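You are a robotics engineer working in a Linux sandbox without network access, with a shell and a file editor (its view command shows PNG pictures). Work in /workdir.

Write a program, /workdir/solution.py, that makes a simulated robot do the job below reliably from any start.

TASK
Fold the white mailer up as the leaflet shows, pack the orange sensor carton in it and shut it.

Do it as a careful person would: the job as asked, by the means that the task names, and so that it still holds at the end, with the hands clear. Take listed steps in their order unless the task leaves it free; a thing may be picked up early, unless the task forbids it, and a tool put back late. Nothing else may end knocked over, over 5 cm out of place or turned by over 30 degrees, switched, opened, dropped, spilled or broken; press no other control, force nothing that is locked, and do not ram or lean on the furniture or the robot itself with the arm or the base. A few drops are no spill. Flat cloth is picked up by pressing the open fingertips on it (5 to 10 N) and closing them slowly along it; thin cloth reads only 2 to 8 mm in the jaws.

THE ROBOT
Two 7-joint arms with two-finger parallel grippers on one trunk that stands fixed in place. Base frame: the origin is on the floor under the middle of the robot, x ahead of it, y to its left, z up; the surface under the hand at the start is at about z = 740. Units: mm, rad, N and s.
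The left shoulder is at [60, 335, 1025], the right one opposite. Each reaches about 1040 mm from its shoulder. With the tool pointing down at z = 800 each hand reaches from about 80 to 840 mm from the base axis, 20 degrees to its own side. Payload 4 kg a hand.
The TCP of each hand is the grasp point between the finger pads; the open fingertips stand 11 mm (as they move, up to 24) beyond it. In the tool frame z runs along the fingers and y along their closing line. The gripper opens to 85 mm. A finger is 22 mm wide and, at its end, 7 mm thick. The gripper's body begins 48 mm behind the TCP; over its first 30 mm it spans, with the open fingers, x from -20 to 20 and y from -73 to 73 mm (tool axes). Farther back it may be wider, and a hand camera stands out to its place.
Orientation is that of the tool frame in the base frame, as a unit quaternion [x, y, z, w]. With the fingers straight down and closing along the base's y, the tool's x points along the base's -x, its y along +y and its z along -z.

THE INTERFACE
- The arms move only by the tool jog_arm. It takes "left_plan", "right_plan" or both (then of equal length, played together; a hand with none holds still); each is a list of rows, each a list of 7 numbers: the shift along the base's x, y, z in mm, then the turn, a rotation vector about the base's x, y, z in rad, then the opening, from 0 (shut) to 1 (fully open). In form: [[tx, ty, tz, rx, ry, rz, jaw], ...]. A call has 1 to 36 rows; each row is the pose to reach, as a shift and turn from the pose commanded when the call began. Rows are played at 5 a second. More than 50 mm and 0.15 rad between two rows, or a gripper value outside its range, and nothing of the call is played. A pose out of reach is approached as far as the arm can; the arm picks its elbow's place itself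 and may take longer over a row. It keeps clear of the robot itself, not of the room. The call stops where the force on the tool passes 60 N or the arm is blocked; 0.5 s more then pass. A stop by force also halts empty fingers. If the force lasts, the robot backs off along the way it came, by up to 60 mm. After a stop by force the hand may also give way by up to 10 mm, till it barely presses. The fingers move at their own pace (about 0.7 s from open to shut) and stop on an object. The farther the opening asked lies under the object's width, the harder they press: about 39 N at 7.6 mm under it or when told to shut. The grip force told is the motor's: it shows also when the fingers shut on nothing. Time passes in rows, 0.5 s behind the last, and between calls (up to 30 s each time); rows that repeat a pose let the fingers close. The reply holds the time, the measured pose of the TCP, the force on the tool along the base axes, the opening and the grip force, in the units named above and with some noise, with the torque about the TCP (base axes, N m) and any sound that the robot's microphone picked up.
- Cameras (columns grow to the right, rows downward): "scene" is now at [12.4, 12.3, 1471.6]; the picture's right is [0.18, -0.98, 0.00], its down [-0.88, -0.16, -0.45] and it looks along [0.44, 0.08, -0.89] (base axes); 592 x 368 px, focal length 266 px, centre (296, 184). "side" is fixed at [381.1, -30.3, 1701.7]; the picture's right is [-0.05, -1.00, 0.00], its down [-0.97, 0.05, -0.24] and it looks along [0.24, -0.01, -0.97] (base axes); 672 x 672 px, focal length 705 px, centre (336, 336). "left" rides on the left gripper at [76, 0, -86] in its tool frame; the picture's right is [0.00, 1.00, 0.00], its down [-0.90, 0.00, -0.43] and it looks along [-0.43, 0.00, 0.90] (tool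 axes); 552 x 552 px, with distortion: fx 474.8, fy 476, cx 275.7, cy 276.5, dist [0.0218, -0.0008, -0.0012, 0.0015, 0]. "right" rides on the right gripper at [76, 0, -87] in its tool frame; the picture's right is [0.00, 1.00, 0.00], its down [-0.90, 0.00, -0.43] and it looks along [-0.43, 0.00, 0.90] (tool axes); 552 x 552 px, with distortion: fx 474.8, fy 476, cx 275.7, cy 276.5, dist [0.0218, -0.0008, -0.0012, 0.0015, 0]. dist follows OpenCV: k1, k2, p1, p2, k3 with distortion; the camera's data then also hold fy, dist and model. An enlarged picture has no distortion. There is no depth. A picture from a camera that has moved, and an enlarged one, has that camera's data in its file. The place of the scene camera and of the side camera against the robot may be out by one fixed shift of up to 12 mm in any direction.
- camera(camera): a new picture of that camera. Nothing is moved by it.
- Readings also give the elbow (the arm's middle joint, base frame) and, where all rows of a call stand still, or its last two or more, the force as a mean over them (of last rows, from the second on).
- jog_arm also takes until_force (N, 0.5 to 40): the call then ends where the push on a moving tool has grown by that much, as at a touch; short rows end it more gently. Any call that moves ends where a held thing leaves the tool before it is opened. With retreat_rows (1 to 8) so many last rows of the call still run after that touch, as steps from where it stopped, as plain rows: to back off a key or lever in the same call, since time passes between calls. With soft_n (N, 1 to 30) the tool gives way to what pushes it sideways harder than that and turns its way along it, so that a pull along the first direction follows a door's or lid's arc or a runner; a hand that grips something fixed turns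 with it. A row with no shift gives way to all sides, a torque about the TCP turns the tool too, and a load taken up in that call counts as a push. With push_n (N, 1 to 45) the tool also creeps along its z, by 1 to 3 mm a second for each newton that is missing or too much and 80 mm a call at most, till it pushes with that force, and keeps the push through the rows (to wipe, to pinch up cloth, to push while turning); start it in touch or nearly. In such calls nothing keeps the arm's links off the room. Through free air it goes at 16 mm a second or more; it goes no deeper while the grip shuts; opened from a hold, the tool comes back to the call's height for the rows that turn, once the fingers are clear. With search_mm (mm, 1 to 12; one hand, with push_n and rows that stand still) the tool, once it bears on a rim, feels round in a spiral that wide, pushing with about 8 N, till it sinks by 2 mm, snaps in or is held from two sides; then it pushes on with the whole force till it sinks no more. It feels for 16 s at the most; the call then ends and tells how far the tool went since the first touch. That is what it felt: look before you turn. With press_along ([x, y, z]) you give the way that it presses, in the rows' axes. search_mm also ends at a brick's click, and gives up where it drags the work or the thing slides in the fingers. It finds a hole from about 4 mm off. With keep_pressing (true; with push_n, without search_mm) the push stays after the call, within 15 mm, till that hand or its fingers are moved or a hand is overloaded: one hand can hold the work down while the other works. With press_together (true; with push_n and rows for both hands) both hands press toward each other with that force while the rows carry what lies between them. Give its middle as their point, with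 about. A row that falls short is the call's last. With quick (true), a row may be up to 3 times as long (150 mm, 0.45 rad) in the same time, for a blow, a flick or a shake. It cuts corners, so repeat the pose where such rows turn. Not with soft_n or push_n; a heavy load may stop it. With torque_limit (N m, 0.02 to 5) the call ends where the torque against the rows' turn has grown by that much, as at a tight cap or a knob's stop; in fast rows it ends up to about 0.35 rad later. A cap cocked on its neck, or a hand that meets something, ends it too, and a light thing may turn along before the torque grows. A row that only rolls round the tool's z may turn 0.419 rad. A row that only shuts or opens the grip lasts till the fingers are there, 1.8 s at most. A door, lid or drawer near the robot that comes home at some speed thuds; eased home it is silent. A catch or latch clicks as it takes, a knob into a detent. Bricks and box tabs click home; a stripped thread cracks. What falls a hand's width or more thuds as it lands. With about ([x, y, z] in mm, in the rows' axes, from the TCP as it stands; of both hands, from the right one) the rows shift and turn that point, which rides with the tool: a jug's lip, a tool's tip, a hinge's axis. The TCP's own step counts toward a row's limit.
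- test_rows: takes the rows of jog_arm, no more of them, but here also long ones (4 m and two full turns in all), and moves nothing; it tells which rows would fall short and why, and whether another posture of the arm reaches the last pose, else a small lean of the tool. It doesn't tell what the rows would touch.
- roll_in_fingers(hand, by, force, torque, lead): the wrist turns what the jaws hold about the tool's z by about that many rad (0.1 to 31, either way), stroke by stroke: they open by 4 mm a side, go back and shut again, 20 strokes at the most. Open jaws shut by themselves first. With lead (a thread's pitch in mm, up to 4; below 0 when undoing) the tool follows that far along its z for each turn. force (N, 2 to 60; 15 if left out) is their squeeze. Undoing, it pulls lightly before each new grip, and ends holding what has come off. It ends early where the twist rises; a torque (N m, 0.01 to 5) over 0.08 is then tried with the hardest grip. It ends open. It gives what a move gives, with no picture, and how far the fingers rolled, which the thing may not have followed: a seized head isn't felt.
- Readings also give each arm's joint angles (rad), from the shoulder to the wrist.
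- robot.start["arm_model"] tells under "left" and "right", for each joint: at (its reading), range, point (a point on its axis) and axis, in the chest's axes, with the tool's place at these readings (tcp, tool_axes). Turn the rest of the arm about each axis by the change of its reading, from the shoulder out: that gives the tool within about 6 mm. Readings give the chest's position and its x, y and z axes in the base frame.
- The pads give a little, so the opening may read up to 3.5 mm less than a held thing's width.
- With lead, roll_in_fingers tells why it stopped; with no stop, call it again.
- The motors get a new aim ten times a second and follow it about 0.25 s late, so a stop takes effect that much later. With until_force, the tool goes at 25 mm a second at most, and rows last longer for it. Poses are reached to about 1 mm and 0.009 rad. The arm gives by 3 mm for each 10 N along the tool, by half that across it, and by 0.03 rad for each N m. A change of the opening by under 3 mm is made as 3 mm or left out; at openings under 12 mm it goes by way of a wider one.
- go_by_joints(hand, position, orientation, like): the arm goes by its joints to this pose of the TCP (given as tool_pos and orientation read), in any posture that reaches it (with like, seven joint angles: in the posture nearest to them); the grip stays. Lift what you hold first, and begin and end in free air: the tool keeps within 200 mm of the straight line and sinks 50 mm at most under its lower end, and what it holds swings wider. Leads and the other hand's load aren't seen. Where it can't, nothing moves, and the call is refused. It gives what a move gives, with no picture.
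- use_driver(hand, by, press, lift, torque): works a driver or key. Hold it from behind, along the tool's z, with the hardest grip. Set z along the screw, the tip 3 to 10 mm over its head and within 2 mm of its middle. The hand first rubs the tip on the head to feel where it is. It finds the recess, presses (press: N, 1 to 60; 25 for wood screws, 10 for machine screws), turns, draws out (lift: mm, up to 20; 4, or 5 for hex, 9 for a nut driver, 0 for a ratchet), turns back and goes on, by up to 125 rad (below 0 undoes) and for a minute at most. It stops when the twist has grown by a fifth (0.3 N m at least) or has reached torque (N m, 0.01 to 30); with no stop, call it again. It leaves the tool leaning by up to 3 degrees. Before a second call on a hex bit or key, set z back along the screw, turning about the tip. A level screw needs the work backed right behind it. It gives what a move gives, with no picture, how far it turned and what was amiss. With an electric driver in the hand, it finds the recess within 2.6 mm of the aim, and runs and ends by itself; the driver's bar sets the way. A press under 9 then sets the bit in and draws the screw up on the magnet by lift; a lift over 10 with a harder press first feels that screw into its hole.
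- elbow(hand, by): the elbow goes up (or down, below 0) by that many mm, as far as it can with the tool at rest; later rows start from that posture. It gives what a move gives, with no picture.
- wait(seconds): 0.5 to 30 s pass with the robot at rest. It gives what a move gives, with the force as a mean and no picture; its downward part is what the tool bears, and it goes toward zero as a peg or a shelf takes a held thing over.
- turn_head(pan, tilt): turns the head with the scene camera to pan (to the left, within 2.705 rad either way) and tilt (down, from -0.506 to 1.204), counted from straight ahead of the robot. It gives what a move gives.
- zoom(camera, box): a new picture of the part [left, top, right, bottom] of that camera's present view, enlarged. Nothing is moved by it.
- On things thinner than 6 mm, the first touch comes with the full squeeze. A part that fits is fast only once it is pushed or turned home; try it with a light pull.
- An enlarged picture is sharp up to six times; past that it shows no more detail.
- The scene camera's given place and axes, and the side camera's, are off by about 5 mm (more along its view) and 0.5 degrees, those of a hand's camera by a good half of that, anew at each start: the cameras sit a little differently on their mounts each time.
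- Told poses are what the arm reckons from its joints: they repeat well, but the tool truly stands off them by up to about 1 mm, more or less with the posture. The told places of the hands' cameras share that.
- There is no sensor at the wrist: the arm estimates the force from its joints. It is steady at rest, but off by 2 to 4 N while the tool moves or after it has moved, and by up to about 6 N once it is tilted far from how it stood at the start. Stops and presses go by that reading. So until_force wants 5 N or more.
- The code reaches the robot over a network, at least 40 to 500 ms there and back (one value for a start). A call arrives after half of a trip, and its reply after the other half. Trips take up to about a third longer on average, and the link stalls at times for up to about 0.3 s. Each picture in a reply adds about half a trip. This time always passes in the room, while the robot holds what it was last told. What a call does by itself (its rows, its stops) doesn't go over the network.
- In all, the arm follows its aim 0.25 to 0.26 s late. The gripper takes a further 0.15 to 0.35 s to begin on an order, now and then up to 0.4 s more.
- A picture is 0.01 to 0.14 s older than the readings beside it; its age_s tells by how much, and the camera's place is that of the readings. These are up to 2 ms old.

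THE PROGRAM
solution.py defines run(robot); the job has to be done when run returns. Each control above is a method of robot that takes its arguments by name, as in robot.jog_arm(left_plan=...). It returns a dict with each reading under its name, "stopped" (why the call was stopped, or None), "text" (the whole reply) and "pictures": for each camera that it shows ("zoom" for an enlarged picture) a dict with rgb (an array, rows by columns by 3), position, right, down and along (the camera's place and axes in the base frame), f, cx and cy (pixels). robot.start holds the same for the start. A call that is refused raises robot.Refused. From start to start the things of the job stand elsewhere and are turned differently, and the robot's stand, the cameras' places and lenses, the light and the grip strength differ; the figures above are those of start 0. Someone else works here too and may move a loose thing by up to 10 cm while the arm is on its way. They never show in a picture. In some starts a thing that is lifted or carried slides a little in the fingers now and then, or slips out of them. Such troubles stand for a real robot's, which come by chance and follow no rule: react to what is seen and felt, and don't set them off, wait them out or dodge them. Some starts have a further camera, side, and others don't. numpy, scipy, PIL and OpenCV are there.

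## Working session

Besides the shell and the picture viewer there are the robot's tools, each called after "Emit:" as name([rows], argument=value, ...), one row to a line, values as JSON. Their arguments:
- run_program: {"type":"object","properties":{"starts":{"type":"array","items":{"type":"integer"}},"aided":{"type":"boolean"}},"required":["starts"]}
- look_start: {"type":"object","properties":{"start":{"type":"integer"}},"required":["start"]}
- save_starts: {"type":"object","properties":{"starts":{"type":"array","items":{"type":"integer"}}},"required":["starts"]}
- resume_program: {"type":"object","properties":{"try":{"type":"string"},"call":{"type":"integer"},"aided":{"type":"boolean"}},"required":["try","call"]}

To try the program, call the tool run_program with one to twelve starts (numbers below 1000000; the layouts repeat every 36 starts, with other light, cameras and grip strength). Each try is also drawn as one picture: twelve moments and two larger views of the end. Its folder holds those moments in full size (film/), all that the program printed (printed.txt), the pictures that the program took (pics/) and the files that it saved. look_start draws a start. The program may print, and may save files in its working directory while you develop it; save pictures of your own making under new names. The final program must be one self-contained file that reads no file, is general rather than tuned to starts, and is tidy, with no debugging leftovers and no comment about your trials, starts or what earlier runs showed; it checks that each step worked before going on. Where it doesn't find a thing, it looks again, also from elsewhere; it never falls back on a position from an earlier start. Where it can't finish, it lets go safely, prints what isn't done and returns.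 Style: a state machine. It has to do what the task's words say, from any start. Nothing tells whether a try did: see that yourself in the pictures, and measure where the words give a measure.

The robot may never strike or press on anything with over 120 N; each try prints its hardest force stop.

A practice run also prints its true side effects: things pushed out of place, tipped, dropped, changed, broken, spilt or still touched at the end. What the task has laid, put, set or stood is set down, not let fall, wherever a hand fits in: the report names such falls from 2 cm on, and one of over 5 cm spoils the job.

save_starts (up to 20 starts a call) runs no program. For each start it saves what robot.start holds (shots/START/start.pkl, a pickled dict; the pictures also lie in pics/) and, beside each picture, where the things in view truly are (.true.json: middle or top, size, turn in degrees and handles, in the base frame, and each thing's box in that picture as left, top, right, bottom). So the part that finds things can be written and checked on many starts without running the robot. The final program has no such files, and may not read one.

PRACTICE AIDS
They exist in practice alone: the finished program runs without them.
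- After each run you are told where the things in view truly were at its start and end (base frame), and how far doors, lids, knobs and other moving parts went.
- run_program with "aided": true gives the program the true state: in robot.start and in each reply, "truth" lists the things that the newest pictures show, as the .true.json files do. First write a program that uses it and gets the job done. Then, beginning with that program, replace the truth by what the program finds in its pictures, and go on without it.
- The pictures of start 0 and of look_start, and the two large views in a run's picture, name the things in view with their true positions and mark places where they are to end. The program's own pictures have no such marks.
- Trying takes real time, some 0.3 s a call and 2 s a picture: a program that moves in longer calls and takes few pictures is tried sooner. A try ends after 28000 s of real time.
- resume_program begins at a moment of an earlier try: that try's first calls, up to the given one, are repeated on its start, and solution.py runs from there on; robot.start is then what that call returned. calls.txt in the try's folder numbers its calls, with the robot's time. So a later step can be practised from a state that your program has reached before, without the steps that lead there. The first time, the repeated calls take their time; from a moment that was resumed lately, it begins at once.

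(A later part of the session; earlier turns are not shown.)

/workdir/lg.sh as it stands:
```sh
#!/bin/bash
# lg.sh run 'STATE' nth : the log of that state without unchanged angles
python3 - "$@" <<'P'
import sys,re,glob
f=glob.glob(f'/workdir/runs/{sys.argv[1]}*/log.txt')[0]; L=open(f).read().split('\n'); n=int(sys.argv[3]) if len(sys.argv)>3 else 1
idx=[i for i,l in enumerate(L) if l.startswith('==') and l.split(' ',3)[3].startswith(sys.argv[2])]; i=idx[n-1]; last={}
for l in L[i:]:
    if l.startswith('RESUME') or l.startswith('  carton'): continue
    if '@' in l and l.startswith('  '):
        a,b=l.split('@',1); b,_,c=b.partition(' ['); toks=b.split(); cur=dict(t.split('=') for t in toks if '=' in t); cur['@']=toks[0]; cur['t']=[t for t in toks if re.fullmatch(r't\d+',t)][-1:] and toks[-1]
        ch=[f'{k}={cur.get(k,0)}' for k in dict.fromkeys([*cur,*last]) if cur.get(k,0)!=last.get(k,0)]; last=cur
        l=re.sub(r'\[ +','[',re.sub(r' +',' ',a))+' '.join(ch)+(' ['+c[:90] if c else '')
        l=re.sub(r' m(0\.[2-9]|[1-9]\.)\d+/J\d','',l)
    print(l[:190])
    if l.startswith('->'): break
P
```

```bash
cd /workdir && cat src/e_vision.py
```

```text
# ---------------------------------------------------------------- pictures

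TALLEST = 275.0  # nothing on the table is higher than the leaflet
SLAB_THICKNESS = 40.0  # the table's near sides look like its top
WOOD_TO_CARD = 0.43  # how much lower log(red / blue) is on white card than on the wood
AREA_PER_RIM_POINT = 150.0  # mm² of card colour that tell as much as one point of a rim
CARD_SHADES = np.float32([(-20, 25, 80), (-110, 10, 110)]).T  # colour mixes in which lit card and shaded card stand out


def sample(image, pixels):
    u, v = np.float32(pixels - 0.5).reshape(-1, pixels.shape[-2], 2).transpose(2, 0, 1)
    values = cv2.remap(image, u, v, cv2.INTER_LINEAR, borderMode=cv2.BORDER_REPLICATE)
    return values.reshape(pixels.shape[:-1] + image.shape[2:])


class Camera:
    """A pinhole camera; fix is the shift and turn of its mount against what the robot tells, in the mount's axes."""

    def __init__(self, picture, fix=np.zeros(6), mount=np.eye(3)):
        self.picture, self.mount = picture, mount
        self.eye = np.array(picture["position"]) + mount @ fix[:3]
        self.axes = rot(mount @ fix[3:]) @ np.array([picture["right"], picture["down"], picture["along"]]).T
        self.focal = vec(picture["f"], picture.get("fy", picture["f"]))
        self.centre = vec(picture["cx"], picture["cy"])
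        self.size = vec(*picture["rgb"].shape[1::-1])

    def project(self, points):
        local = (points - self.eye) @ self.axes
        x, y = np.moveaxis(local[..., :2] / np.maximum(local[..., 2:], 1), -1, 0)
        k1, k2, p1, p2, k3 = self.picture.get("dist", np.zeros(5))
        r2 = np.minimum(x * x + y * y, 2)
        radial = 1 + r2 * (k1 + r2 * (k2 + r2 * k3))
        bent = [x * radial + 2 * p1 * x * y + p2 * (r2 + 2 * x * x), y * radial + p1 * (r2 + 2 * y * y) + 2 * p2 * x * y]
        return np.stack(bent, -1) * self.focal + self.centre

    def rays(self, pixels):
        plane = (pixels - self.centre) / self.focal
        k1 = self.picture.get("dist", np.zeros(5))[0]
        plane = plane / (1 + k1 * (plane ** 2).sum(-1, keepdims=True))
        return np.concatenate([plane, np.ones_like(plane[..., :1])], -1) @ self.axes.T

    def scale(self, point):
        """Pixels to the mm at this point."""
        return self.focal[0] / ((point - self.eye) @ self.axes[:, 2])


class View:
    """A picture, made ready for finding card in it; balls cover what of the robot may be in the way."""

    def __init__(self, camera, balls):
        self.camera = camera
        rgb = camera.picture["rgb"].astype(np.float32)
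        self.rgb = cv2.GaussianBlur(rgb, (0, 0), 1.0) + 4
        clear = np.ones(rgb.shape[:2], np.uint8)
        for ball in balls:
            way = ball[:3] - camera.eye
            depth, distance = way @ camera.axes[:, 2], np.linalg.norm(way)
            if depth > ball[3] * 1.2 and depth > 0.4 * distance:
                radius = camera.focal[0] * (ball[3] + 2) / depth * (distance / depth) ** 0.5
                cv2.circle(clear, np.int32(camera.project(ball[:3])), int(radius) + 1, 0, -1)
        self.clear = clear.astype(np.float32)
        warmth = np.log(self.rgb[..., 0] / self.rgb[..., 2])
        lit = (clear > 0) & (self.rgb.mean(2) > 40)
        if lit.mean() < 0.05:
            raise Setback("the picture is dark or blocked")
        wood = lit & (np.abs(warmth - np.percentile(warmth[lit], 88)) < 0.2)
        self.wood_colour = np.median(self.rgb[wood], 0)
        self.warmth = warmth - np.median(warmth[wood])
        self.shades = cv2.GaussianBlur(rgb / self.wood_colour @ CARD_SHADES, (0, 0), 0.7)
        self.light = self.rgb.mean(2) / self.wood_colour.mean()
        white = np.clip((-self.warmth / WOOD_TO_CARD - 0.25) * 2.5, 0, 1) * np.clip((self.light - 0.25) * 5, 0, 1)
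        self.cardness = (2 * white - 1) * self.clear
        self.evidence = (white - (1 - white) * np.clip((self.light - 0.55) * 4, 0, 1)) * self.clear

    def sees(self, pixels):
        inside = ((pixels > 1) & (pixels < self.camera.size - 1)).all(-1)
        return inside & (sample(self.clear, pixels) > 0.99)

    def on_table(self, image, points):
        """The image's values at points in space, and 0 where the picture doesn't reach."""
        pixels = self.camera.project(points)
        return sample(image, pixels) * ((pixels > 0) & (pixels < self.camera.size)).all(-1)

    def silhouette(self, mailer, height=-np.inf):
        """The part of the picture that the mailer's panels fill; only those count that reach above this height."""
        mask = np.zeros(self.clear.shape, np.uint8)
        for face in mailer.faces():
            if face[:, 2].max() > TABLE_Z + height:
                cv2.fillPoly(mask, [np.int32((self.camera.project(face) - 0.5) * 16)], 1, shift=4)
        return mask

    def rims(self, mailer):
        """Where the picture should turn from a face of the card to a dark cut edge or to the table.

        Returns the numbers of those rim points' panels, their flat places, their pixels and the normals there.
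        """
        camera = self.camera
        middle = mailer.place(RIM_PANEL, RIM_PLACE + EZ * CARD / 2)
        to_eye = np.einsum("nij,ni->nj", mailer.turns[RIM_PANEL], unit(camera.eye - middle))
        cut_shows = RIM_CUT & ((to_eye * RIM_OUTWARD).sum(1) > 0.25)
        near, far = (RIM_PLACE + np.outer(which, EZ * CARD) for which in (to_eye[:, 2] > 0, to_eye[:, 2] <= 0))
        at_near, at_far, along, outside = camera.project(mailer.place(RIM_PANEL, np.array([
            near, far, near + np.cross(EZ, RIM_OUTWARD), np.where(cut_shows[:, None], far, near) + RIM_OUTWARD])))
        normals = unit((along - at_near)[:, ::-1] * (1, -1) + 1e-9)
        normals *= np.where(((outside - at_near) * normals).sum(1) < 0, -1, 1)[:, None]
        depth = (middle - camera.eye) @ camera.axes[:, 2]
        before, beyond = (mailer.first_hit(camera.eye, camera.rays(pixels)) - depth for pixels in (
            at_near - 1.5 * normals, np.where(cut_shows[:, None], at_far, at_near) + 2.5 * normals))
        cut_shows &= (before > -3) & (beyond > -3)
        outline = (np.abs(before) < 8) & (np.abs(to_eye[:, 2]) > 0.15) & np.isinf(beyond)
        shown = np.r_[outline | (cut_shows & np.isfinite(before)), cut_shows & np.isfinite(beyond)]
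        pixels, normals = np.r_[at_near, at_far], np.r_[normals, -normals]
        shown &= self.sees(pixels - normals * 3) & self.sees(pixels + normals * 3)
        return np.tile(RIM_PANEL, 2)[shown], np.r_[near, far][shown], pixels[shown], normals[shown]

    def merit(self, mailer, reach):
        """How well the picture bears the mailer out: by rim points that have an edge within reach, and by its area."""
        area = self.evidence[self.silhouette(mailer) > 0].sum() / self.camera.scale(mailer.frame.origin) ** 2
        _, _, pixels, normals = self.rims(mailer)
        if not len(pixels):
            return -np.inf
        offsets, drop = self.drops(pixels, normals, reach)
        shown = np.clip((drop - 0.1) / 0.2, 0, 1) * (1 - 0.4 * (offsets / (reach + 1)) ** 2)
        return (2 * shown - 1).sum() + area / AREA_PER_RIM_POINT

    def drops(self, pixels, normals, reach):
        """How far along each normal, within reach, the picture turns darker most clearly, and by what share."""
        offsets = np.arange(-reach - 1.5, reach + 1.6, 0.5)
        profile = sample(self.shades, pixels[:, None] + normals[:, None] * offsets[:, None])
        drop = (profile[:, :-4] - profile[:, 4:]) / (np.maximum(profile[:, :-4], profile[:, 4:]).clip(0) + (10, 35))
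        slope, offsets = profile[:, 1:-3] - profile[:, 3:-1], offsets[2:-2]
        peak = (slope[:, 1:-1] >= slope[:, :-2]) & (slope[:, 1:-1] > slope[:, 2:])
        nearness = 1 - 0.5 * (offsets[1:-1, None] / (reach + 0.5)) ** 2
        merit = (peak * np.minimum(drop[:, 1:-1], (0.35, 0.3)) * nearness).reshape(len(pixels), -1)
        (step, shade), rows = np.divmod(merit.argmax(1) + 2, 2), np.arange(len(pixels))
        a, b, c = (slope[rows, step + k, shade] for k in (-1, 0, 1))
        between = np.clip(0.5 * (a - c) / np.minimum(a - 2 * b + c, -1e-6), -1, 1)
        return offsets[step] + 0.5 * between, np.where(merit.max(1) > 0, drop[rows, step, shade], 0)


def fit_rims(views, build, spread, reaches):
    """Finds the parameters with which the mailer's rims lie on the pictures' edges.

    build(parameters) gives the mailer and a camera for each view; spread is how far each parameter may be from 0.
    Returns the parameters, their standard errors, and the share of the rim points that found their edge.
    """
    values, nudges = np.zeros(len(spread)), np.diag(spread * 1e-3)
    for reach in reaches:
        mailer, cameras = build(values)
        matches = []
        for view, camera in zip(views, cameras):
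            view.camera = camera
            panels, flat, pixels, normals = view.rims(mailer)
            if len(panels) < 12:
                raise Setback("too little of the mailer is in view")
            scale = camera.scale(mailer.frame.origin)
            offsets, drop = view.drops(pixels, normals, max(1.5, round(reach * scale)))
            matches.append((panels, flat, pixels + normals * offsets[:, None], normals / scale, drop))
        strength = np.clip((np.concatenate([match[-1] for match in matches]) - 0.08) / 0.15, 0, 1)

        def misses(parameters):
            model, eyes = build(parameters)
            return np.concatenate([((eye.project(model.place(panel, flat)) - found) * across).sum(1)
                                   for eye, (panel, flat, found, across, _) in zip(eyes, matches)])

        miss = misses(values)
        jacobian = np.stack([(misses(values + nudge) - miss) / nudge.sum() for nudge in nudges], 1)
        for _ in range(4):
            weight = strength / (1 + (miss / (0.3 * reach)) ** 2) ** 2
            normal = (jacobian.T * weight) @ jacobian + np.diag(spread ** -2.0)
            step = -np.linalg.solve(normal, jacobian.T @ (weight * miss) + values / spread ** 2)
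            values, miss = values + step, miss + jacobian @ step
    return values, np.sqrt(np.diag(np.linalg.inv(normal))), np.mean((strength > 0.3) & (np.abs(miss) < 1.2))


def table_grid(low, high, cell):
    x, y = np.meshgrid(np.arange(low[0], high[0], cell), np.arange(low[1], high[1], cell), indexing="ij")
    return np.stack([x, y, np.full(x.shape, TABLE_Z)], -1)


def search_mailer(view, mailer, yaws, cell=4.0):
    """The frames at which the mailer's silhouette suits the picture best, the best first."""
    grid = table_grid((-40, -800), (1200, 800), cell)
    seen = view.on_table(view.cardness, grid).astype(np.float32)
    eye, origin = view.camera.eye, mailer.frame.origin
    size, found = int(720 / cell), []
    for yaw in yaws:
        shape = np.zeros((size, size), np.uint8)
        for face in mailer.moved(Frame(*origin[:2], yaw)).faces():
            shadow = eye + (face - eye) * (eye[2] - TABLE_Z) / (eye[2] - face[:, 2:])
            cv2.fillPoly(shape, [np.int32(((shadow - origin)[:, 1::-1] / cell + size // 2) * 16)], 1, shift=4)
        around = cv2.dilate(shape, np.ones((9, 9), np.uint8)) - shape
        pattern = np.float32(shape / shape.sum() - around / around.sum())
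        score = cv2.filter2D(seen, -1, pattern, borderType=cv2.BORDER_CONSTANT)
        best = np.unravel_index(score.argmax(), score.shape)
        found.append((score[best] / 2, Frame(*grid[best][:2], yaw)))
    return max(found, key=lambda entry: entry[0])


def fit_frame(view, mailer, reaches):
    def build(values):
        return mailer.moved(Frame(*(mailer.frame.place + values))), [view.camera]

    return build(fit_rims([view], build, vec(30, 30, 0.1), reaches)[0])[0]


def fit_bends(view, mailer, reaches, shift, loose=()):
    """Fits the frame and the hinges that are bent; also returns the share of the rim points that found their edge."""
    hinges = [name for name in HINGES if abs(mailer[name]) + abs(mailer[PANELS[name].parent]) > 3 or name in loose]

    def build(values):
        bends = {name: mailer[name] + change for name, change in zip(hinges, values[3:])}
        return Mailer(Frame(*(mailer.frame.place + values[:3])), mailer.bends | bends), [view.camera]

    spread = np.r_[shift, shift, shift / 150, [8 if name in loose else 2 for name in hinges]]
    values, _, share = fit_rims([view], build, spread, reaches)
    return build(values)[0], share


def scan_hinge(view, mailer, name):
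    """The mailer with this hinge at the angle that the picture bears out best."""
    def bent(angle):
        if name[0] != "inner":
            return mailer.bent({name: angle})
        ridge = np.interp(angle, (25, 82, 125, 180), (0, 55, 55, 92))
        return mailer.bent({("ridge", name[1]): ridge, name: angle - ridge})

    now = roll(mailer, name[1]) if name[0] == "inner" else mailer[name]
    low, high = BEND_RANGES[name if name in BEND_RANGES else name[0]]
    rough = max(np.arange(low, high + 1, 4), key=lambda angle: view.merit(bent(angle), 3.5))
    angles = np.r_[now + np.arange(-4, 5), rough + np.arange(-3, 4)]
    return bent(max(angles, key=lambda angle: view.merit(bent(angle), 2) - 0.05 * abs(angle - now)))


def fit_mailer(view, starts, hinges):
    """The mailer near one of these that suits the picture best, with the named hinges at any angle, and its share."""
    def refit(mailer):
        for name in sorted(hinges, key=HINGES.index):
            mailer = scan_hinge(view, mailer, name)
        return fit_bends(view, mailer, (9, 6, 4, 3, 2, 2), 10, hinges)

    def merit(fit):
        return view.merit(fit[0], 1.5) + 4 * (fit is fits[0])

    fits = [refit(fit_frame(view, mailer, (20, 12, 8, 5, 3))) for mailer in starts]
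    best, share = max(fits, key=merit)
    if share < 0.85:
        fits += [refit(best), refit(starts[0].moved(best.frame))]
    return max(fits, key=merit)


def fit_mounts(scene, hand_views, mailer):
    """Fits the flat blank and the mounts of the scene camera and of one hand's camera to all views at once."""
    views = [scene] + hand_views
    told = [view.camera for view in views]

    def build(values):
        fixes = [values[3:9]] + [values[9:]] * len(hand_views)
        return (mailer.moved(Frame(*(mailer.frame.place + values[:3]))),
                [Camera(camera.picture, fix, camera.mount) for camera, fix in zip(told, fixes)])

    spread = np.r_[30, 30, 0.1, [10] * 3, [0.01] * 3, [3] * 3, [0.005] * 3]
    values, _, share = fit_rims(views, build, spread, (24, 16, 12, 8, 5, 3, 2, 2))
    return values[3:9], values[9:], build(values)[0], share


Carton = namedtuple("Carton", "frame size")


def carton_faces(camera, carton, lift):
    """The pixel outlines of the carton's silhouette and top."""
    corners = vec(*[(x, y, z) for z in (0, 1) for x in (-0.5, 0.5) for y in (-0.5, 0.5)]) * carton.size + EZ * lift
    pixels = np.int32((camera.project(carton.frame.to_base(corners)) - 0.5) * 16)
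    return cv2.convexHull(pixels), cv2.convexHull(pixels[4:])


def orangeness(view):
    redness = np.log(view.rgb[..., 0] / view.rgb[..., 1]) - np.log(view.wood_colour[0] / view.wood_colour[1])
    return np.clip((view.warmth - 0.2) * 4, 0, 1) * np.clip((redness - 0.12) * 6, 0, 1) * view.clear


def spot_carton(view, near):
    """Roughly where the orange patch is that looks most like a part of the carton, or None."""
    count, _, stats, middles = cv2.connectedComponentsWithStats(np.uint8(orangeness(view) > 0.5))
    best = (0, None)
    for area, pixel in zip(stats[1:count, cv2.CC_STAT_AREA], middles[1:]):
        ray = view.camera.rays(pixel + 0.5)
        point = view.camera.eye + ray * (TABLE_Z + CARTON[2] / 2 - view.camera.eye[2]) / ray[2]
        area = area / view.camera.scale(point) ** 2
        merit = min(area, 900) / (100 + np.linalg.norm(point - near))
        if 200 < area < 9000 and merit > best[0]:
            best = (merit, point)
    return best[1]


def fit_carton(view, mailer, near):
    """The carton's pose near this point, lying flat or on its long side, and how well it fits (at best 1)."""
    camera, orange = view.camera, orangeness(view)
    white = np.maximum(view.cardness, 0)
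    behind = cv2.dilate(view.silhouette(mailer), np.ones((5, 5), np.uint8))
    on_side = np.float32((2 * orange - 1) * view.clear)
    on_top = np.float32(on_side + white * np.where(behind, 1.1, 1.8) * (1 - orange))
    may_hide = view.silhouette(mailer, CARTON[2]) > 0
    on_side[may_hide] = np.maximum(on_side[may_hide], -0.15)
    middle = np.int32(camera.size // 2)

    def match(size, place, yaw, reach):
        carton = Carton(Frame(*place[:2], yaw), size)
        anchor = camera.project(carton.frame.to_base(EZ * size[2] / 2))
        shift = middle - np.int32(anchor)
        whole, top = (cv2.fillConvexPoly(np.zeros_like(on_top), face + shift * 16, 1, shift=4)
                      for face in carton_faces(camera, carton, 0))
        x, y, w, h = cv2.boundingRect(np.uint8(whole))
        kernel_anchor = (int(middle[0] - x), int(middle[1] - y))
        score = sum(cv2.filter2D(evidence, -1, pattern[y:y + h, x:x + w], anchor=kernel_anchor,
                                 borderType=cv2.BORDER_CONSTANT)
                    for evidence, pattern in ((on_top, top), (on_side, whole - top)))
        window = cv2.circle(np.zeros(score.shape, np.uint8), np.int32(anchor), int(reach * camera.scale(place)), 1, -1)
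        _, peak, _, pixel = cv2.minMaxLoc(score, window)
        ray = camera.rays(anchor + pixel - np.int32(anchor))
        point = camera.eye + ray * (TABLE_Z + size[2] / 2 - camera.eye[2]) / ray[2]
        return peak, size, point, yaw

    best = max((match(size, near, yaw, 65) for size in (CARTON, CARTON[[0, 2, 1]])
                for yaw in rad(np.arange(0, 180, 10))), key=lambda entry: entry[0])
    for step in (4, 2, 1, 0.5):
        best = max((match(size, best[2], best[3] + rad(step * k), 8) for k in (-1, 0, 1)
                    for size in ((CARTON, CARTON[[0, 2, 1]]) if step > 2 else (best[1],))), key=lambda entry: entry[0])
    carton = Carton(Frame(*best[2][:2], best[3]), best[1])
    whole, top = (cv2.fillConvexPoly(np.zeros_like(on_top), face, 1, shift=4) for face in carton_faces(camera, carton, 0))
    covered = (np.maximum(orange, white * top) * whole).sum() / ((view.clear + 0.02) * whole).sum()
    return carton, covered * min(1, (orange * whole).sum() / (0.06 * whole.sum()))


class Table:
    """Distances over the table's plane: to its edge, to anything that lies on it, and to anything tall."""

    CELL, LOW, HIGH = 4.0, vec(0, -700), vec(1100, 700)

    def __init__(self, view, mailer, carton):
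        grid = table_grid(self.LOW, self.HIGH, self.CELL)
        known = view.silhouette(mailer)
        cv2.fillConvexPoly(known, carton_faces(view.camera, carton, 0)[0], 1, shift=4)
        known = cv2.dilate(known, np.ones((7, 7), np.uint8)) | (view.clear == 0)
        known = view.on_table(np.float32(known), grid) > 0
        red, green = (np.log(view.rgb[..., i] / view.wood_colour[i]) for i in (0, 1))
        woody = (view.warmth > -0.17) & (view.light > 0.45) & (np.abs(red - green + 0.03) < 0.14)
        wood = self.opened((view.on_table(np.float32(woody), grid) > 0.5) & ~known, 20)
        cord = cv2.morphologyEx(view.warmth, cv2.MORPH_BLACKHAT, np.ones((9, 9), np.uint8)) > 0.15
        _, labels = cv2.connectedComponents(np.uint8(wood | known))
        wood &= labels == labels[self.cells(mailer.frame.origin)]
        slab = cv2.fillConvexPoly(np.zeros(wood.shape, np.uint8), cv2.convexHull(cv2.findNonZero(np.uint8(wood))), 1)
        self.eye = view.camera.eye
        top = (slab > 0) & self.stretched(slab, 1 + SLAB_THICKNESS / (self.eye[2] - TABLE_Z))
        self.inside = self.distance(~top) - self.distance(top)
        free = ~known & (self.inside > 10)
        other = free & (view.on_table(np.float32(~woody), grid) > 0.5)
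        tall = other & (self.distance(self.opened(other, 28)) < 24)
        for factor in 1 + 0.02 * 2.0 ** np.arange(5):
            tall |= self.stretched(tall, factor)
        self.from_tall = self.distance(tall)
        self.from_things = self.distance(tall | (free & (view.on_table(np.float32(cord), grid) > 0.3)))

    def stretched(self, mask, factor):
        """The mask, drawn out away from the camera."""
        stretch = cv2.getRotationMatrix2D(((self.eye[:2] - self.LOW) / self.CELL)[::-1], 0, factor)
        return cv2.warpAffine(np.uint8(mask), stretch, mask.shape[::-1]) > 0

    def opened(self, mask, width):
        return cv2.morphologyEx(np.uint8(mask), cv2.MORPH_OPEN, np.ones((int(width / self.CELL),) * 2, np.uint8)) > 0

    def distance(self, mask):
        return np.minimum(cv2.distanceTransform(np.uint8(~mask), cv2.DIST_L2, 5), 125) * self.CELL

    def cells(self, points):
        cell = np.clip(np.round((points[..., :2] - self.LOW) / self.CELL), 0, (self.HIGH - self.LOW) // self.CELL - 1)
        return cell[..., 0].astype(int), cell[..., 1].astype(int)

    def room(self, balls):
        """How far these balls are from the leaflet, which leans away from the robot."""
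        height = balls[:, 2] - TABLE_Z
        below = balls[:, :2] + unit(self.eye[:2] - balls[:, :2]) * 0.35 * np.maximum(height, 0)[:, None]
        return (np.hypot(self.from_tall[self.cells(below)], np.maximum(height - TALLEST, 0)) - balls[:, 3]).min()
```

```bash
cd /workdir && cat src/e_watch.py src/g_plan.py
```

```text
class Eyes:
    """Finds the mailer and the carton, mostly with the head's camera."""

    TILT = 1.02
    TABLE = vec((150, 0, TABLE_Z), (1050, 0, TABLE_Z), (520, -540, TABLE_Z), (520, 540, TABLE_Z))

    def __init__(self, body):
        self.body, self.wide, self.hand = body, None, None
        self.fixes = {camera: np.zeros(6) for camera in ("scene", *SIDES)}

    def turn(self, pan):
        self.body.call("turn_head", pan=pan, tilt=self.TILT)
        self.wide = Camera(self.body.call("camera", camera="scene")["pictures"]["scene"])

    def view(self, points, border=0):
        """An enlarged view of these points and a border in mm."""
        pixels = self.wide.project(points)
        border *= self.wide.scale(points.mean(0))
        low = np.clip(pixels.min(0) - border, 0, self.wide.size - 40)
        high = np.clip(pixels.max(0) + border, low + 30, self.wide.size)
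        picture = self.body.call("zoom", camera="scene", box=[int(v) for v in (*low, *high)])["pictures"]["zoom"]
        return View(Camera(picture, self.fixes["scene"]), np.r_[self.body.balls(LEFT), self.body.balls(RIGHT)])

    def hand_view(self, side):
        pose = self.body.pose(side)
        picture = self.body.call("camera", camera=HAND[side])["pictures"][HAND[side]]
        return View(Camera(picture, self.fixes[side], pose.axes), hand_balls(pose)[FINGER_BALLS])

    def things(self):
        """The flat blank and the carton, wherever they lie."""
        for pan in (0, 0.35, -0.35):
            self.turn(pan)
            score, frame = search_mailer(self.view(self.TABLE), Mailer(Frame(500, 0, 0)), rad(np.arange(0, 360, 6)))
            if score > 0.4:
                blank = fit_frame(self.view(Mailer(frame).cloud(), 25), Mailer(frame), (16, 12, 8, 5, 4))
                if carton := self.carton(blank, None):
                    return blank, carton
        raise Setback("the flat mailer and the carton are not both to be seen")

    def calibrate(self, blank, side, hand_views):
        """Finds how the head's camera and this hand's really sit, from the blank as both show it."""
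        view = self.view(blank.cloud(), 25)
        if fit_frame(view, blank, (16, 12, 8, 5, 4)).frame.offset(blank.frame) > 4:
            raise Setback("the mailer was moved while it was measured")
        scene_fix, hand_fix, blank, share = fit_mounts(view, hand_views, blank)
        if share < 0.7:
            raise Setback("the cameras disagree about the mailer")
        self.hand, self.fixes["scene"], self.fixes[side] = side, scene_fix, hand_fix
        return blank

    def mailer(self, expected, other, side, least_share):
        """The mailer as the head or this hand sees it now; other holds the angles that its hinges may have instead."""
        shapes = [expected] + [expected.bent(other)] * bool(other)
        hinges = [name for name in other if name[0] != "ridge"]
        hand_view = side and self.hand_view(side)

        def fit(frame, names):
            view = hand_view or self.view(np.concatenate([shape.moved(frame).cloud() for shape in shapes]), 40)
            return fit_mailer(view, [shape.moved(frame) for shape in shapes], names)

        def attempts():
            yield expected.frame, hinges
            view, yaws = hand_view or self.view(self.TABLE), expected.frame.yaw + rad(np.arange(-60, 61, 3))
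            frame = max((search_mailer(view, shape, yaws) for shape in shapes), key=lambda entry: entry[0])[1]
            yield frame, hinges
            yield frame, [name for name in HINGES if name[0] != "ridge"]

        for attempt in attempts():
            with suppress(Setback):
                found, share = fit(*attempt)
                if share > least_share:
                    return found
        raise Setback("the mailer is not to be made out")

    def glance(self, expected, hinges):
        """The mailer's exact place while a hand is at it; the named hinges may have given a little."""
        view = self.view(expected.cloud(), 40)
        if len(view.rims(expected)[0]) < 40:
            return expected
        found, share = fit_bends(view, expected, (10, 6, 4, 3, 2), 6, hinges)
        if share < 0.55:
            raise Setback("the mailer is no longer where it was")
        return found

    def carton(self, mailer, last, side=None):
        """The carton, or None; it is sought where it was last, then all over the view of the head or of this hand."""
        known = (last or mailer).frame
        hand_view = side and self.hand_view(side)
        for anywhere in (False, True)[last is None:]:
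            near = spot_carton(hand_view or self.view(self.TABLE), known.origin) if anywhere else known.origin
            if near is None:
                continue
            carton, quality = fit_carton(hand_view or self.view(near[None], 110), mailer, near)
            if quality > 0.75:
                yaw = known.yaw + wrap(2 * (carton.frame.yaw - known.yaw)) / 2
                return carton._replace(frame=Frame(*carton.frame.origin[:2], yaw))
        return None
# ---------------------------------------------------------------- planning

AMPLE = 20.0  # mm of room that are enough
PIVOT = vec(0, 55, 0)  # the point about which the blank sweeps the least of the table
FOOTPRINT = RIM_PLACE[RIM_CUT][::3]
WALLS_UP = {"front": 90, "back": 90}
FLOOR_CORNERS = vec(*[(x, y, 0) for x in (-88, 88) for y in (-52, 52)])


def carton_balls(carton):
    middles = [(x, 0, carton.size[2] - 22) for x in (-36, -18, 0, 18, 36)]
    return np.c_[carton.frame.to_base(middles), np.full(5, 26)]


def footprint(bends):
    """The rim points that lie low while the mailer is bent like this, in its frame."""
    points = Mailer(Frame(0, 0, 0), bends).place(RIM_PANEL, RIM_PLACE)[::3] - EZ * TABLE_Z
    return points[points[:, 2] < 70]


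class Planner:
    """Chooses places on the table, and stances, that the arms can serve."""

    def __init__(self, arms, table):
        self.arms, self.table = arms, table
        self.posture = {s: arms[s].follow(rest_pose(s), vec(0, 0.3, 0, 1.7, 0, 1.2, 0)) for s in SIDES}

    def trace(self, side, poses):
        """For each pose in turn, the room that the arm has, and its balls; ends where the arm can't follow."""
        arm, joints, solve = self.arms[side], self.posture[side], self.arms[side].reach
        for pose in poses:
            joints, solve = solve(pose, joints), arm.follow
            if joints is None:
                yield -np.inf, hand_balls(pose)
                return
            balls = arm.balls(joints, pose)
            yield min(arm.slack(pose) + 8, 140 * arm.margin(joints), self.table.room(balls) + 10), balls

    def rate(self, frame, stance):
        """The least room that the stance has, and all the balls that it fills."""
        rooms, balls = zip(*self.trace(stance.side, [stance.pose(frame, *key) for key in stance.keys]))
        return min(rooms), balls

    def pair(self, frame, workers, holders):
        """The room, worker and holder of the first pair that has ample room, or else of the best one."""
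        rated, best = {}, (-np.inf, None, None)
        for worker in workers:
            work_room, work_balls = self.rate(frame, worker)
            for number, holder in enumerate(holders):
                if holder.side == worker.side or work_room <= best[0]:
                    continue
                if number not in rated:
                    rated[number] = self.rate(frame, holder)
                hold_room, hold_balls = rated[number]
                support = self.table.inside[self.table.cells(fingertips(holder.pose(frame, 0)))].min()
                gap = min(ball_gap(balls, hold_balls[-1]) for balls in work_balls)
                room = min(work_room, hold_room, 2 * support - 10, gap + 12)
                if room >= AMPLE:
                    return room, worker, holder
                best = max(best, (room, worker, holder), key=lambda entry: entry[0])
        return best

    def lies_well(self, frame, points):
        """The room of a mailer with this footprint: clear of other things, and with its floor on the table."""
        table = self.table
        return min(table.from_things[table.cells(frame.to_base(points))].min(),
                   table.inside[table.cells(frame.to_base(FLOOR_CORNERS))].min() + 20)

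    @staticmethod
    def first_ample(frames, rooms):
        """The first frame at which all rooms are ample, or else the best of them."""
        best = (-np.inf, None)
        for frame in frames:
            least = np.inf
            for room in rooms:
                least = min(least, room(frame))
                if least <= best[0]:
                    break
            else:
                best = (least, frame)
                if least >= AMPLE:
                    break
        if best[0] < 0:
            raise Setback("there is no room on the table to fold the mailer")
        return best[1]

    def viewpoint(self, side, point, camera, aside, height):
        """A pose from which a hand's camera looks down on this point of the table."""
        choices = [Pose(point + camera * aside + EZ * height - EX * back, axes(-EZ, camera), FULL_OPENING)
                   for back in range(0, 300, 20)]
        return max(choices, key=lambda pose: min(self.arms[side].slack(pose), self.table.room(hand_balls(pose)), 30))

    def wall_station(self):
        """Where the front and back walls are raised: with the lid away from the robot, or as nearly so as fits."""
        places = [(x, y, turn) for x in range(370, 480, 15) for y in range(-160, 161, 20) for turn in range(-60, 61, 15)]
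        places.sort(key=lambda p: abs(p[0] - 430) + 0.4 * abs(p[1] + 20) + 3 * abs(p[2]))
        behind = np.r_[footprint({}), [(x, 280, 0) for x in (-30, 0, 30)]]
        choices = [swing_stances(), push_stances(1), push_stances(-1), lift_stances("tuck"), lift_stances("front")]
        return self.first_ample((Frame(x, y, rad(turn - 90)) for x, y, turn in places),
                                [lambda frame: self.lies_well(frame, behind)]
                                + [lambda frame, choice=choice: self.pair(frame, *choice)[0] for choice in choices])

    def side_station(self, near):
        """Where the rest is done: square in front of the robot, so that both hands can come from the sides."""
        frames = [Frame(x, y, rad(turn - 90))
                  for x in range(400, 480, 15) for y in range(-120, 101, 20) for turn in (0, -8, 8)]
        frames.sort(key=lambda frame: (abs(deg(frame.yaw) + 90) > 1,
                                       min(frame.offset(near), 40) * 3 + frame.offset(Frame(430, -20, rad(-90)))))
        points = footprint(WALLS_UP)
        stances = [stance for side in SIDES for stance in side_stances(side)]
        return self.first_ample(frames, [lambda frame: self.lies_well(frame, points)]
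                                + [lambda frame, stance=stance: self.rate(frame, stance)[0] for stance in stances])

    def slides(self, mailer, goal, carton=None):
        """For each way round that is worth trying, the frames through which to slide the mailer to the goal."""
        start, table, points = mailer.frame, self.table, footprint(mailer.bends)
        a, b = start.to_base(PIVOT), goal.to_base(PIVOT)
        shares = np.linspace(0, 1, 21)[:, None]
        short, found = wrap(goal.yaw - start.yaw), []
        for turn in [short] + [short - np.sign(short) * 2 * np.pi] * int(abs(short) > 2.2):
            best = (np.inf, None)
            for timing in ((0, 1), (0.25, 0.75), (0, 0.5), (0.5, 1)):
                yaws = start.yaw + turn * np.interp(shares[:, 0], timing, (0, 1))
                turns = np.array([rot(EZ * yaw) for yaw in yaws])
                around = np.einsum("tij,nj->tni", turns, points - PIVOT)
                for detour in table_grid((-120, -120), (121, 121), 30).reshape(-1, 3) * (1, 1, 0):
                    pivots = a + (b - a) * shares + detour * np.interp(shares, (0, 0.3, 0.7, 1), (0, 1, 1, 0))
                    swept = around + pivots[:, None]
                    room = np.minimum(table.from_things[table.cells(swept)], swept[..., 0] - 130).min(1)
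                    room = np.minimum(room, table.inside[table.cells(pivots)] - 70)
                    if carton is not None:
                        apart = np.linalg.norm(swept[:, :, None, :2] - carton_balls(carton)[::2, :2], axis=3)
                        room = np.minimum(room, apart.min((1, 2)) - 20)
                    length = np.linalg.norm(np.diff(pivots, axis=0), axis=1).sum() + 60 * abs(turn) + 20 * timing[0]
                    cost = length + (np.maximum(25 - room, 0) ** 2).sum() + np.maximum(pivots[:, 0] - 540, 0).sum() / 8
                    if cost < best[0]:
                        best = (cost, [Frame(*o[:2], yaw) for o, yaw in zip(pivots - turns @ PIVOT, yaws)])
            found.append(best)
        return [frames for cost, frames in sorted(found, key=lambda entry: entry[0])
                if cost < min(entry[0] for entry in found) + 400]

    def steering(self, mailer, flaps, goal, carton=None):
        """The flap, stance and frames with which one hand brings the mailer farthest toward the goal."""
        best = ((-1, 0), None)
        for frames in self.slides(mailer, goal, carton):
            for name in flaps:
                for stance in (pincher(name, side, camera) for side in SIDES for camera in (1, -1)):
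                    poses = [stance.pose(frames[0], *key) for key in stance.keys]
                    poses += [stance.pose(frame, 0, 20) for frame in frames[1:]]
                    rooms = np.minimum.accumulate([room for room, _ in self.trace(stance.side, poses)])
                    count = (rooms > 5).sum()
                    merit = (count, rooms[count - 1])
                    if count > len(stance.keys) and merit > best[0]:
                        best = (merit, (name, stance, frames[:count - len(stance.keys) + 1]))
        return best[1]

    def first_flap(self, mailer, goal):
        """The flap to raise first, to have something to steer the blank by."""
        def merit(name):
            steering = self.steering(mailer, [name], goal)
            room = self.pair(mailer.frame, *lift_stances(name))[0]
            return (-np.inf, 0) if steering is None else (min(room, AMPLE), len(steering[2]))

        return max(("front", "tuck"), key=merit)

    def busy_area(self, mailer, flap, wall_station, side_station):
        """For each cell of the table, how far it is from where the mailer and the hands will pass low."""
        table = self.table
        busy = np.zeros(table.inside.shape, np.uint8)
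        first = self.steering(mailer, [flap], wall_station)
        slides = [Mailer(frame) for frame in (first[2] if first else []) + [mailer.frame, wall_station]]
        slides += [Mailer(frame, WALLS_UP) for frame in self.slides(Mailer(wall_station, WALLS_UP), side_station)[0]]
        for slid in slides:
            busy[table.cells(slid.cloud())] = 1
        busy = cv2.morphologyEx(busy, cv2.MORPH_CLOSE, np.ones((9, 9), np.uint8))
        stances = [(mailer.frame, self.pair(mailer.frame, *lift_stances(flap))[1])]
        stances += [(wall_station, lifter(name, LEFT)) for name in ("front", "tuck")]
        stances += [(side_station, stance) for side in SIDES for stance in side_stances(side)]
        for frame, stance in stances:
            for ball in np.concatenate([hand_balls(stance.pose(frame, *key)) for key in stance.keys] if stance else [[]]):
                above = max(ball[2] - TABLE_Z - CARTON[2] - 4, 0)
                if above < ball[3]:
                    radius = np.sqrt(ball[3] ** 2 - above ** 2) / table.CELL
                    cv2.circle(busy, np.int32(table.cells(ball))[::-1], int(radius), 1, -1)
        return table.distance(busy > 0)

    def parked_room(self, carton, from_busy):
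        table = self.table
        rim = vec(*[(x, y, 0) for x in np.linspace(-0.5, 0.5, 5) for y in (-0.5, 0.5)]) * carton.size
        cells = table.cells(carton.frame.to_base(rim))
        return min(from_busy[cells].min(), table.from_things[cells].min(), table.inside[cells].min() + 5)

    def grasp(self, cartons, sides=SIDES):
        """The room, side and camera direction with which one hand best takes the carton through these places."""
        def room(side, camera):
            poses = [grasp_pose(carton, camera, rise, 70) for carton in cartons for rise in (0, 70)]
            return min(room for room, _ in self.trace(side, poses))

        return max(((min(room(side, camera), 2 * AMPLE), side, camera) for side in sides for camera in (1, -1)),
                   key=lambda entry: entry[0])

    def parking(self, carton, from_busy):
        """A place for the carton that is out of the way, and not farther off than need be."""
        _, side, _ = self.grasp([carton])
        spots = table_grid((220, -520), (800, 560), 12).reshape(-1, 3)
        spots = spots[np.minimum(from_busy, self.table.inside)[self.table.cells(spots)] > 20]
        places = [carton._replace(frame=Frame(x, y, carton.frame.yaw + turn))
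                  for x, y, _ in spots for turn in rad(np.arange(-90, 90, 15))]
        places = [place for place in places if self.arms[side].slack(grasp_pose(place, 1, 70)) > 12]
        places.sort(key=lambda place: 0.01 * place.frame.offset(carton.frame) - min(self.parked_room(place, from_busy), 25))
        for place in places:
            if self.grasp([place])[0] > 15 and self.grasp([carton, place], [side])[0] > 5:
                return place
        raise Setback("there is no place for the carton out of the way")
```

```bash
cd /workdir && ls runs/057_start138 runs/057_start138/film; ls runs/057_start138/pics | tail -30; grep -n "^RESUME" runs/057_start138/log.txt | tail -2; for s in 109 110 118 119 126 131 132 134 137 138 139 140; do echo -n "$s: "; ./lg.sh 057_start$s SHUT 1 | sed -n '13,17p' | sed -E 's/ L\([^)]*\)//; s/^ [0-9]+ [0-9]+//' | tr '\n' ' ' | cut -c1-330; echo; done
```

```text
runs/057_start138:
calls.txt
film
film.png
log.txt
looks.pkl
pics
printed.txt
solution.py

runs/057_start138/film:
00_0s.png
01_38s.png
02_78s.png
03_122s.png
04_177s.png
05_256s.png
06_412s.png
07_575s.png
08_754s.png
09_887s.png
10_1043s.png
11_1173s.png
399_zoom.json
399_zoom.png
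401_zoom.json
401_zoom.png
404_zoom.json
404_zoom.png
406_left.json
406_left.png
420_zoom.json
420_zoom.png
421_zoom.json
421_zoom.png
423_zoom.json
423_zoom.png
445_right.json
445_right.png
447_zoom.json
447_zoom.png
449_zoom.json
449_zoom.png
452_zoom.json
452_zoom.png
479_zoom.json
479_zoom.png
482_zoom.json
482_zoom.png
485_zoom.json
485_zoom.png
512_right.json
512_right.png
458:RESUME {'call': 394, 'fix': [-3.86235, -1.02591, -2.68038, 0.006, 0.00359, -0.00258], 'hand': 1, 'hand_fix': [-5.68469, -2.07737, 0.36442, -0.0016, 0.00266, 0.0003], 'clicks': 2, 'place': [440.9219, -44.2952, 4.7463], 'bends': {'front': 89.5, 'back': 91.2, 'lid': -1.8, 'tuck': 52.4, ('front ear', -1): 89.5, ('back ear', -1): 89.5, ('outer', -1): 89.5, ('ridge', -1): 92.0, ('inner', -1): 87.0, ('wing', -1): 103.3, ('front ear', 1): 89.5, ('back ear', 1): 89.5, ('outer', 1): 89.5, ('ridge', 1): 92.0, ('inner', 1): 87.0, ('wing', 1): 102.0}, 'carton': [440.125, -34.627, 4.712], 'packed': True, 'stations': [[430.0, -40.0, -1.5708], [430.0, -40.0, -1.5708]], 'flap': 'front'}
495:RESUME {'call': 425, 'fix': [-3.86235, -1.02591, -2.68038, 0.006, 0.00359, -0.00258], 'hand': 1, 'hand_fix': [-5.68469, -2.07737, 0.36442, -0.0016, 0.00266, 0.0003], 'clicks': 2, 'place': [445.3633, -45.8454, 4.7699], 'bends': {'front': 90.5, 'back': 91.4, 'lid': 53.4, 'tuck': 92.0, ('front ear', -1): 89.5, ('back ear', -1): 89.5, ('outer', -1): 89.5, ('ridge', -1): 92.0, ('inner', -1): 87.0, ('wing', -1): 102.2, ('front ear', 1): 89.5, ('back ear', 1): 89.5, ('outer', 1): 89.5, ('ridge', 1): 92.0, ('inner', 1): 87.0, ('wing', 1): 102.2}, 'carton': [440.125, -34.627, 4.712], 'packed': True, 'stations': [[430.0, -40.0, -1.5708], [430.0, -40.0, -1.5708]], 'flap': 'front'}
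109:  R(-2 -2 4|62.9) r[0 2 110] li=41 tu=108  R(-3 -1 3|62.9) r[0 -3 92] ba=90 li=54 tu=115  R(-4 -2 4|62.9) r[0 -6 79] ba=89 li=63 tu=116 @=429,20,-91.0  R(-5 -3 4|62.9) r[0 -9 69] ba=88 li=71 tu=112  R(-1 -0 0|62.9) r[1 -11 71] ba=90 li=67 tu=110 ['stopped in row 3 (right hand): the held thing left the tool; the commanded pose is 

110:  R(-3 -1 6|62.3) r[0 1 109] li=42 tu=105  R(-6 -1 5|62.3) r[0 -3 92] ba=90 li=55 tu=113  R(-6 -2 6|62.3) r[0 -5 79] ba=89 li=64 tu=116  R(-5 -2 8|62.8) r[0 -9 69] li=70 tu=112 @=437,-38,-87.0  R(-1 0 4|62.8) r[0 -10 70] ba=90 li=69 tu=109 

118:  R(-2 -0 4|62.1) r[0 2 109] li=42 tu=107  R(-4 0 4|62.3) r[0 -2 91] ba=90 li=53 tu=116  R(-2 1 4|62.3) r[0 -4 79] li=50 Ri=87 @=434,-43,-91.0  R(-3 -1 16|64.7) r[0 -4 75] li=52  R(1 -1 10|63.2) r[-1 -7 73] ba=91 li=56 Rr=92 

119:  R(-3 -1 6|62.7) r[0 2 110] li=42 tu=105  R(-6 -1 8|63.1) r[0 -2 91] ba=90 li=54 tu=115  R(-4 -1 6|63.1) r[0 -6 79] ba=89 li=63 tu=116  R(-6 0 7|63.1) r[1 -9 69] li=70 tu=112 @=440,-43,-89.0  R(-3 1 4|63.1) r[1 -11 70] li=69 tu=109 

126:  R(-6 -3 5|62.9) r[1 2 109] li=44 tu=107  R(-4 -3 5|62.9) r[0 -2 91] ba=90 li=52 tu=114  R(-4 -0 5|62.9) r[0 -4 79] li=50 tu=116  R(-6 -6 17|64.8) r[0 -4 75] li=53  R(-2 -5 11|63.5) r[0 -6 73] ba=91 li=55 

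131:  R(-5 -2 7|62.9) r[-1 2 108] li=43 tu=110  R(-7 -1 5|63.1) r[0 -3 90] ba=89 li=57 tu=116  R(-8 -2 5|63.1) r[0 -6 78] ba=88 li=66 @=432,-22,-90.0  R(-9 -2 8|63.6) r[0 -9 68] li=72 tu=111  R(-4 -1 5|63.1) r[0 -10 69] ba=90 li=70 tu=110 

132:  R(-3 -2 6|62.8) r[0 2 108] li=43 tu=108  R(-4 0 6|62.8) r[0 -2 90] ba=89 li=55 tu=116  R(-5 -1 4|62.8) r[0 -6 78] li=63  R(-4 -2 9|63.7) r[0 -7 70] li=66  R(0 -2 5|63.7) r[0 -9 70] ba=91 li=64 tu=115 

134:  R(-3 -0 3|62.9) r[0 2 109] li=43 tu=106  R(-5 -1 3|62.9) r[0 -3 92] ba=90 li=55 tu=114  R(-6 -2 2|63.2) r[0 -6 78] ba=89 li=64 tu=115  R(-6 -2 4|63.2) r[1 -9 69] ba=88 li=71 tu=111  R(-2 -0 1|63.2) r[1 -10 69] ba=90 li=69 tu=110 @=434,22,-89.0 

137:  R(-5 -2 3|63.2) r[0 2 109] li=43 tu=107  R(-5 1 2|63.2) r[0 -2 91] ba=89 li=55 tu=116  R(-6 -0 1|63.2) r[0 -6 79] li=64  R(-6 -2 5|63.6) r[0 -7 70] li=66 tu=115 Rr=92 @=431,15,-87.0  R(-2 -0 1|63.6) r[0 -9 70] ba=91 li=65 tu=114 

138:  R(-2 -2 4|63.1) r[-1 2 108] li=42 tu=106  R(-4 -2 5|63.1) r[-1 -3 91] ba=90 li=54 tu=115  R(-4 -1 5|63.1) r[-1 -5 78] li=58 tu=116  R(-3 -2 12|64.0) r[-1 -5 72] li=60  R(0 -2 8|64.0) r[-1 -7 72] ba=91 li=58 tu=115 

139:  R(-4 -2 7|62.8) r[1 2 109] li=42 tu=106  R(-4 -1 6|62.8) r[0 -3 92] ba=90 li=54 tu=115  R(-5 -2 5|62.8) r[0 -6 78] li=63 tu=116  R(-3 -2 8|63.2) r[0 -7 69] ba=89 li=66 tu=115 @=439,-40,-89.0  R(0 -1 4|63.2) r[0 -9 70] ba=91 li=65 tu=114 

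140:  R(-3 -2 6|63.2) r[0 2 109] li=44 tu=108  R(-4 -2 5|63.2) r[0 -3 91] ba=90 li=56 tu=116  R(-6 -0 5|63.2) r[0 -6 78] ba=89 li=65 tu=115 @=443,-48,-89.0  R(-6 -2 8|63.2) r[0 -8 69] ba=88 li=72 tu=111  R(-2 -1 6|62.8) r[0 -10 70] ba=89 li=71 
```

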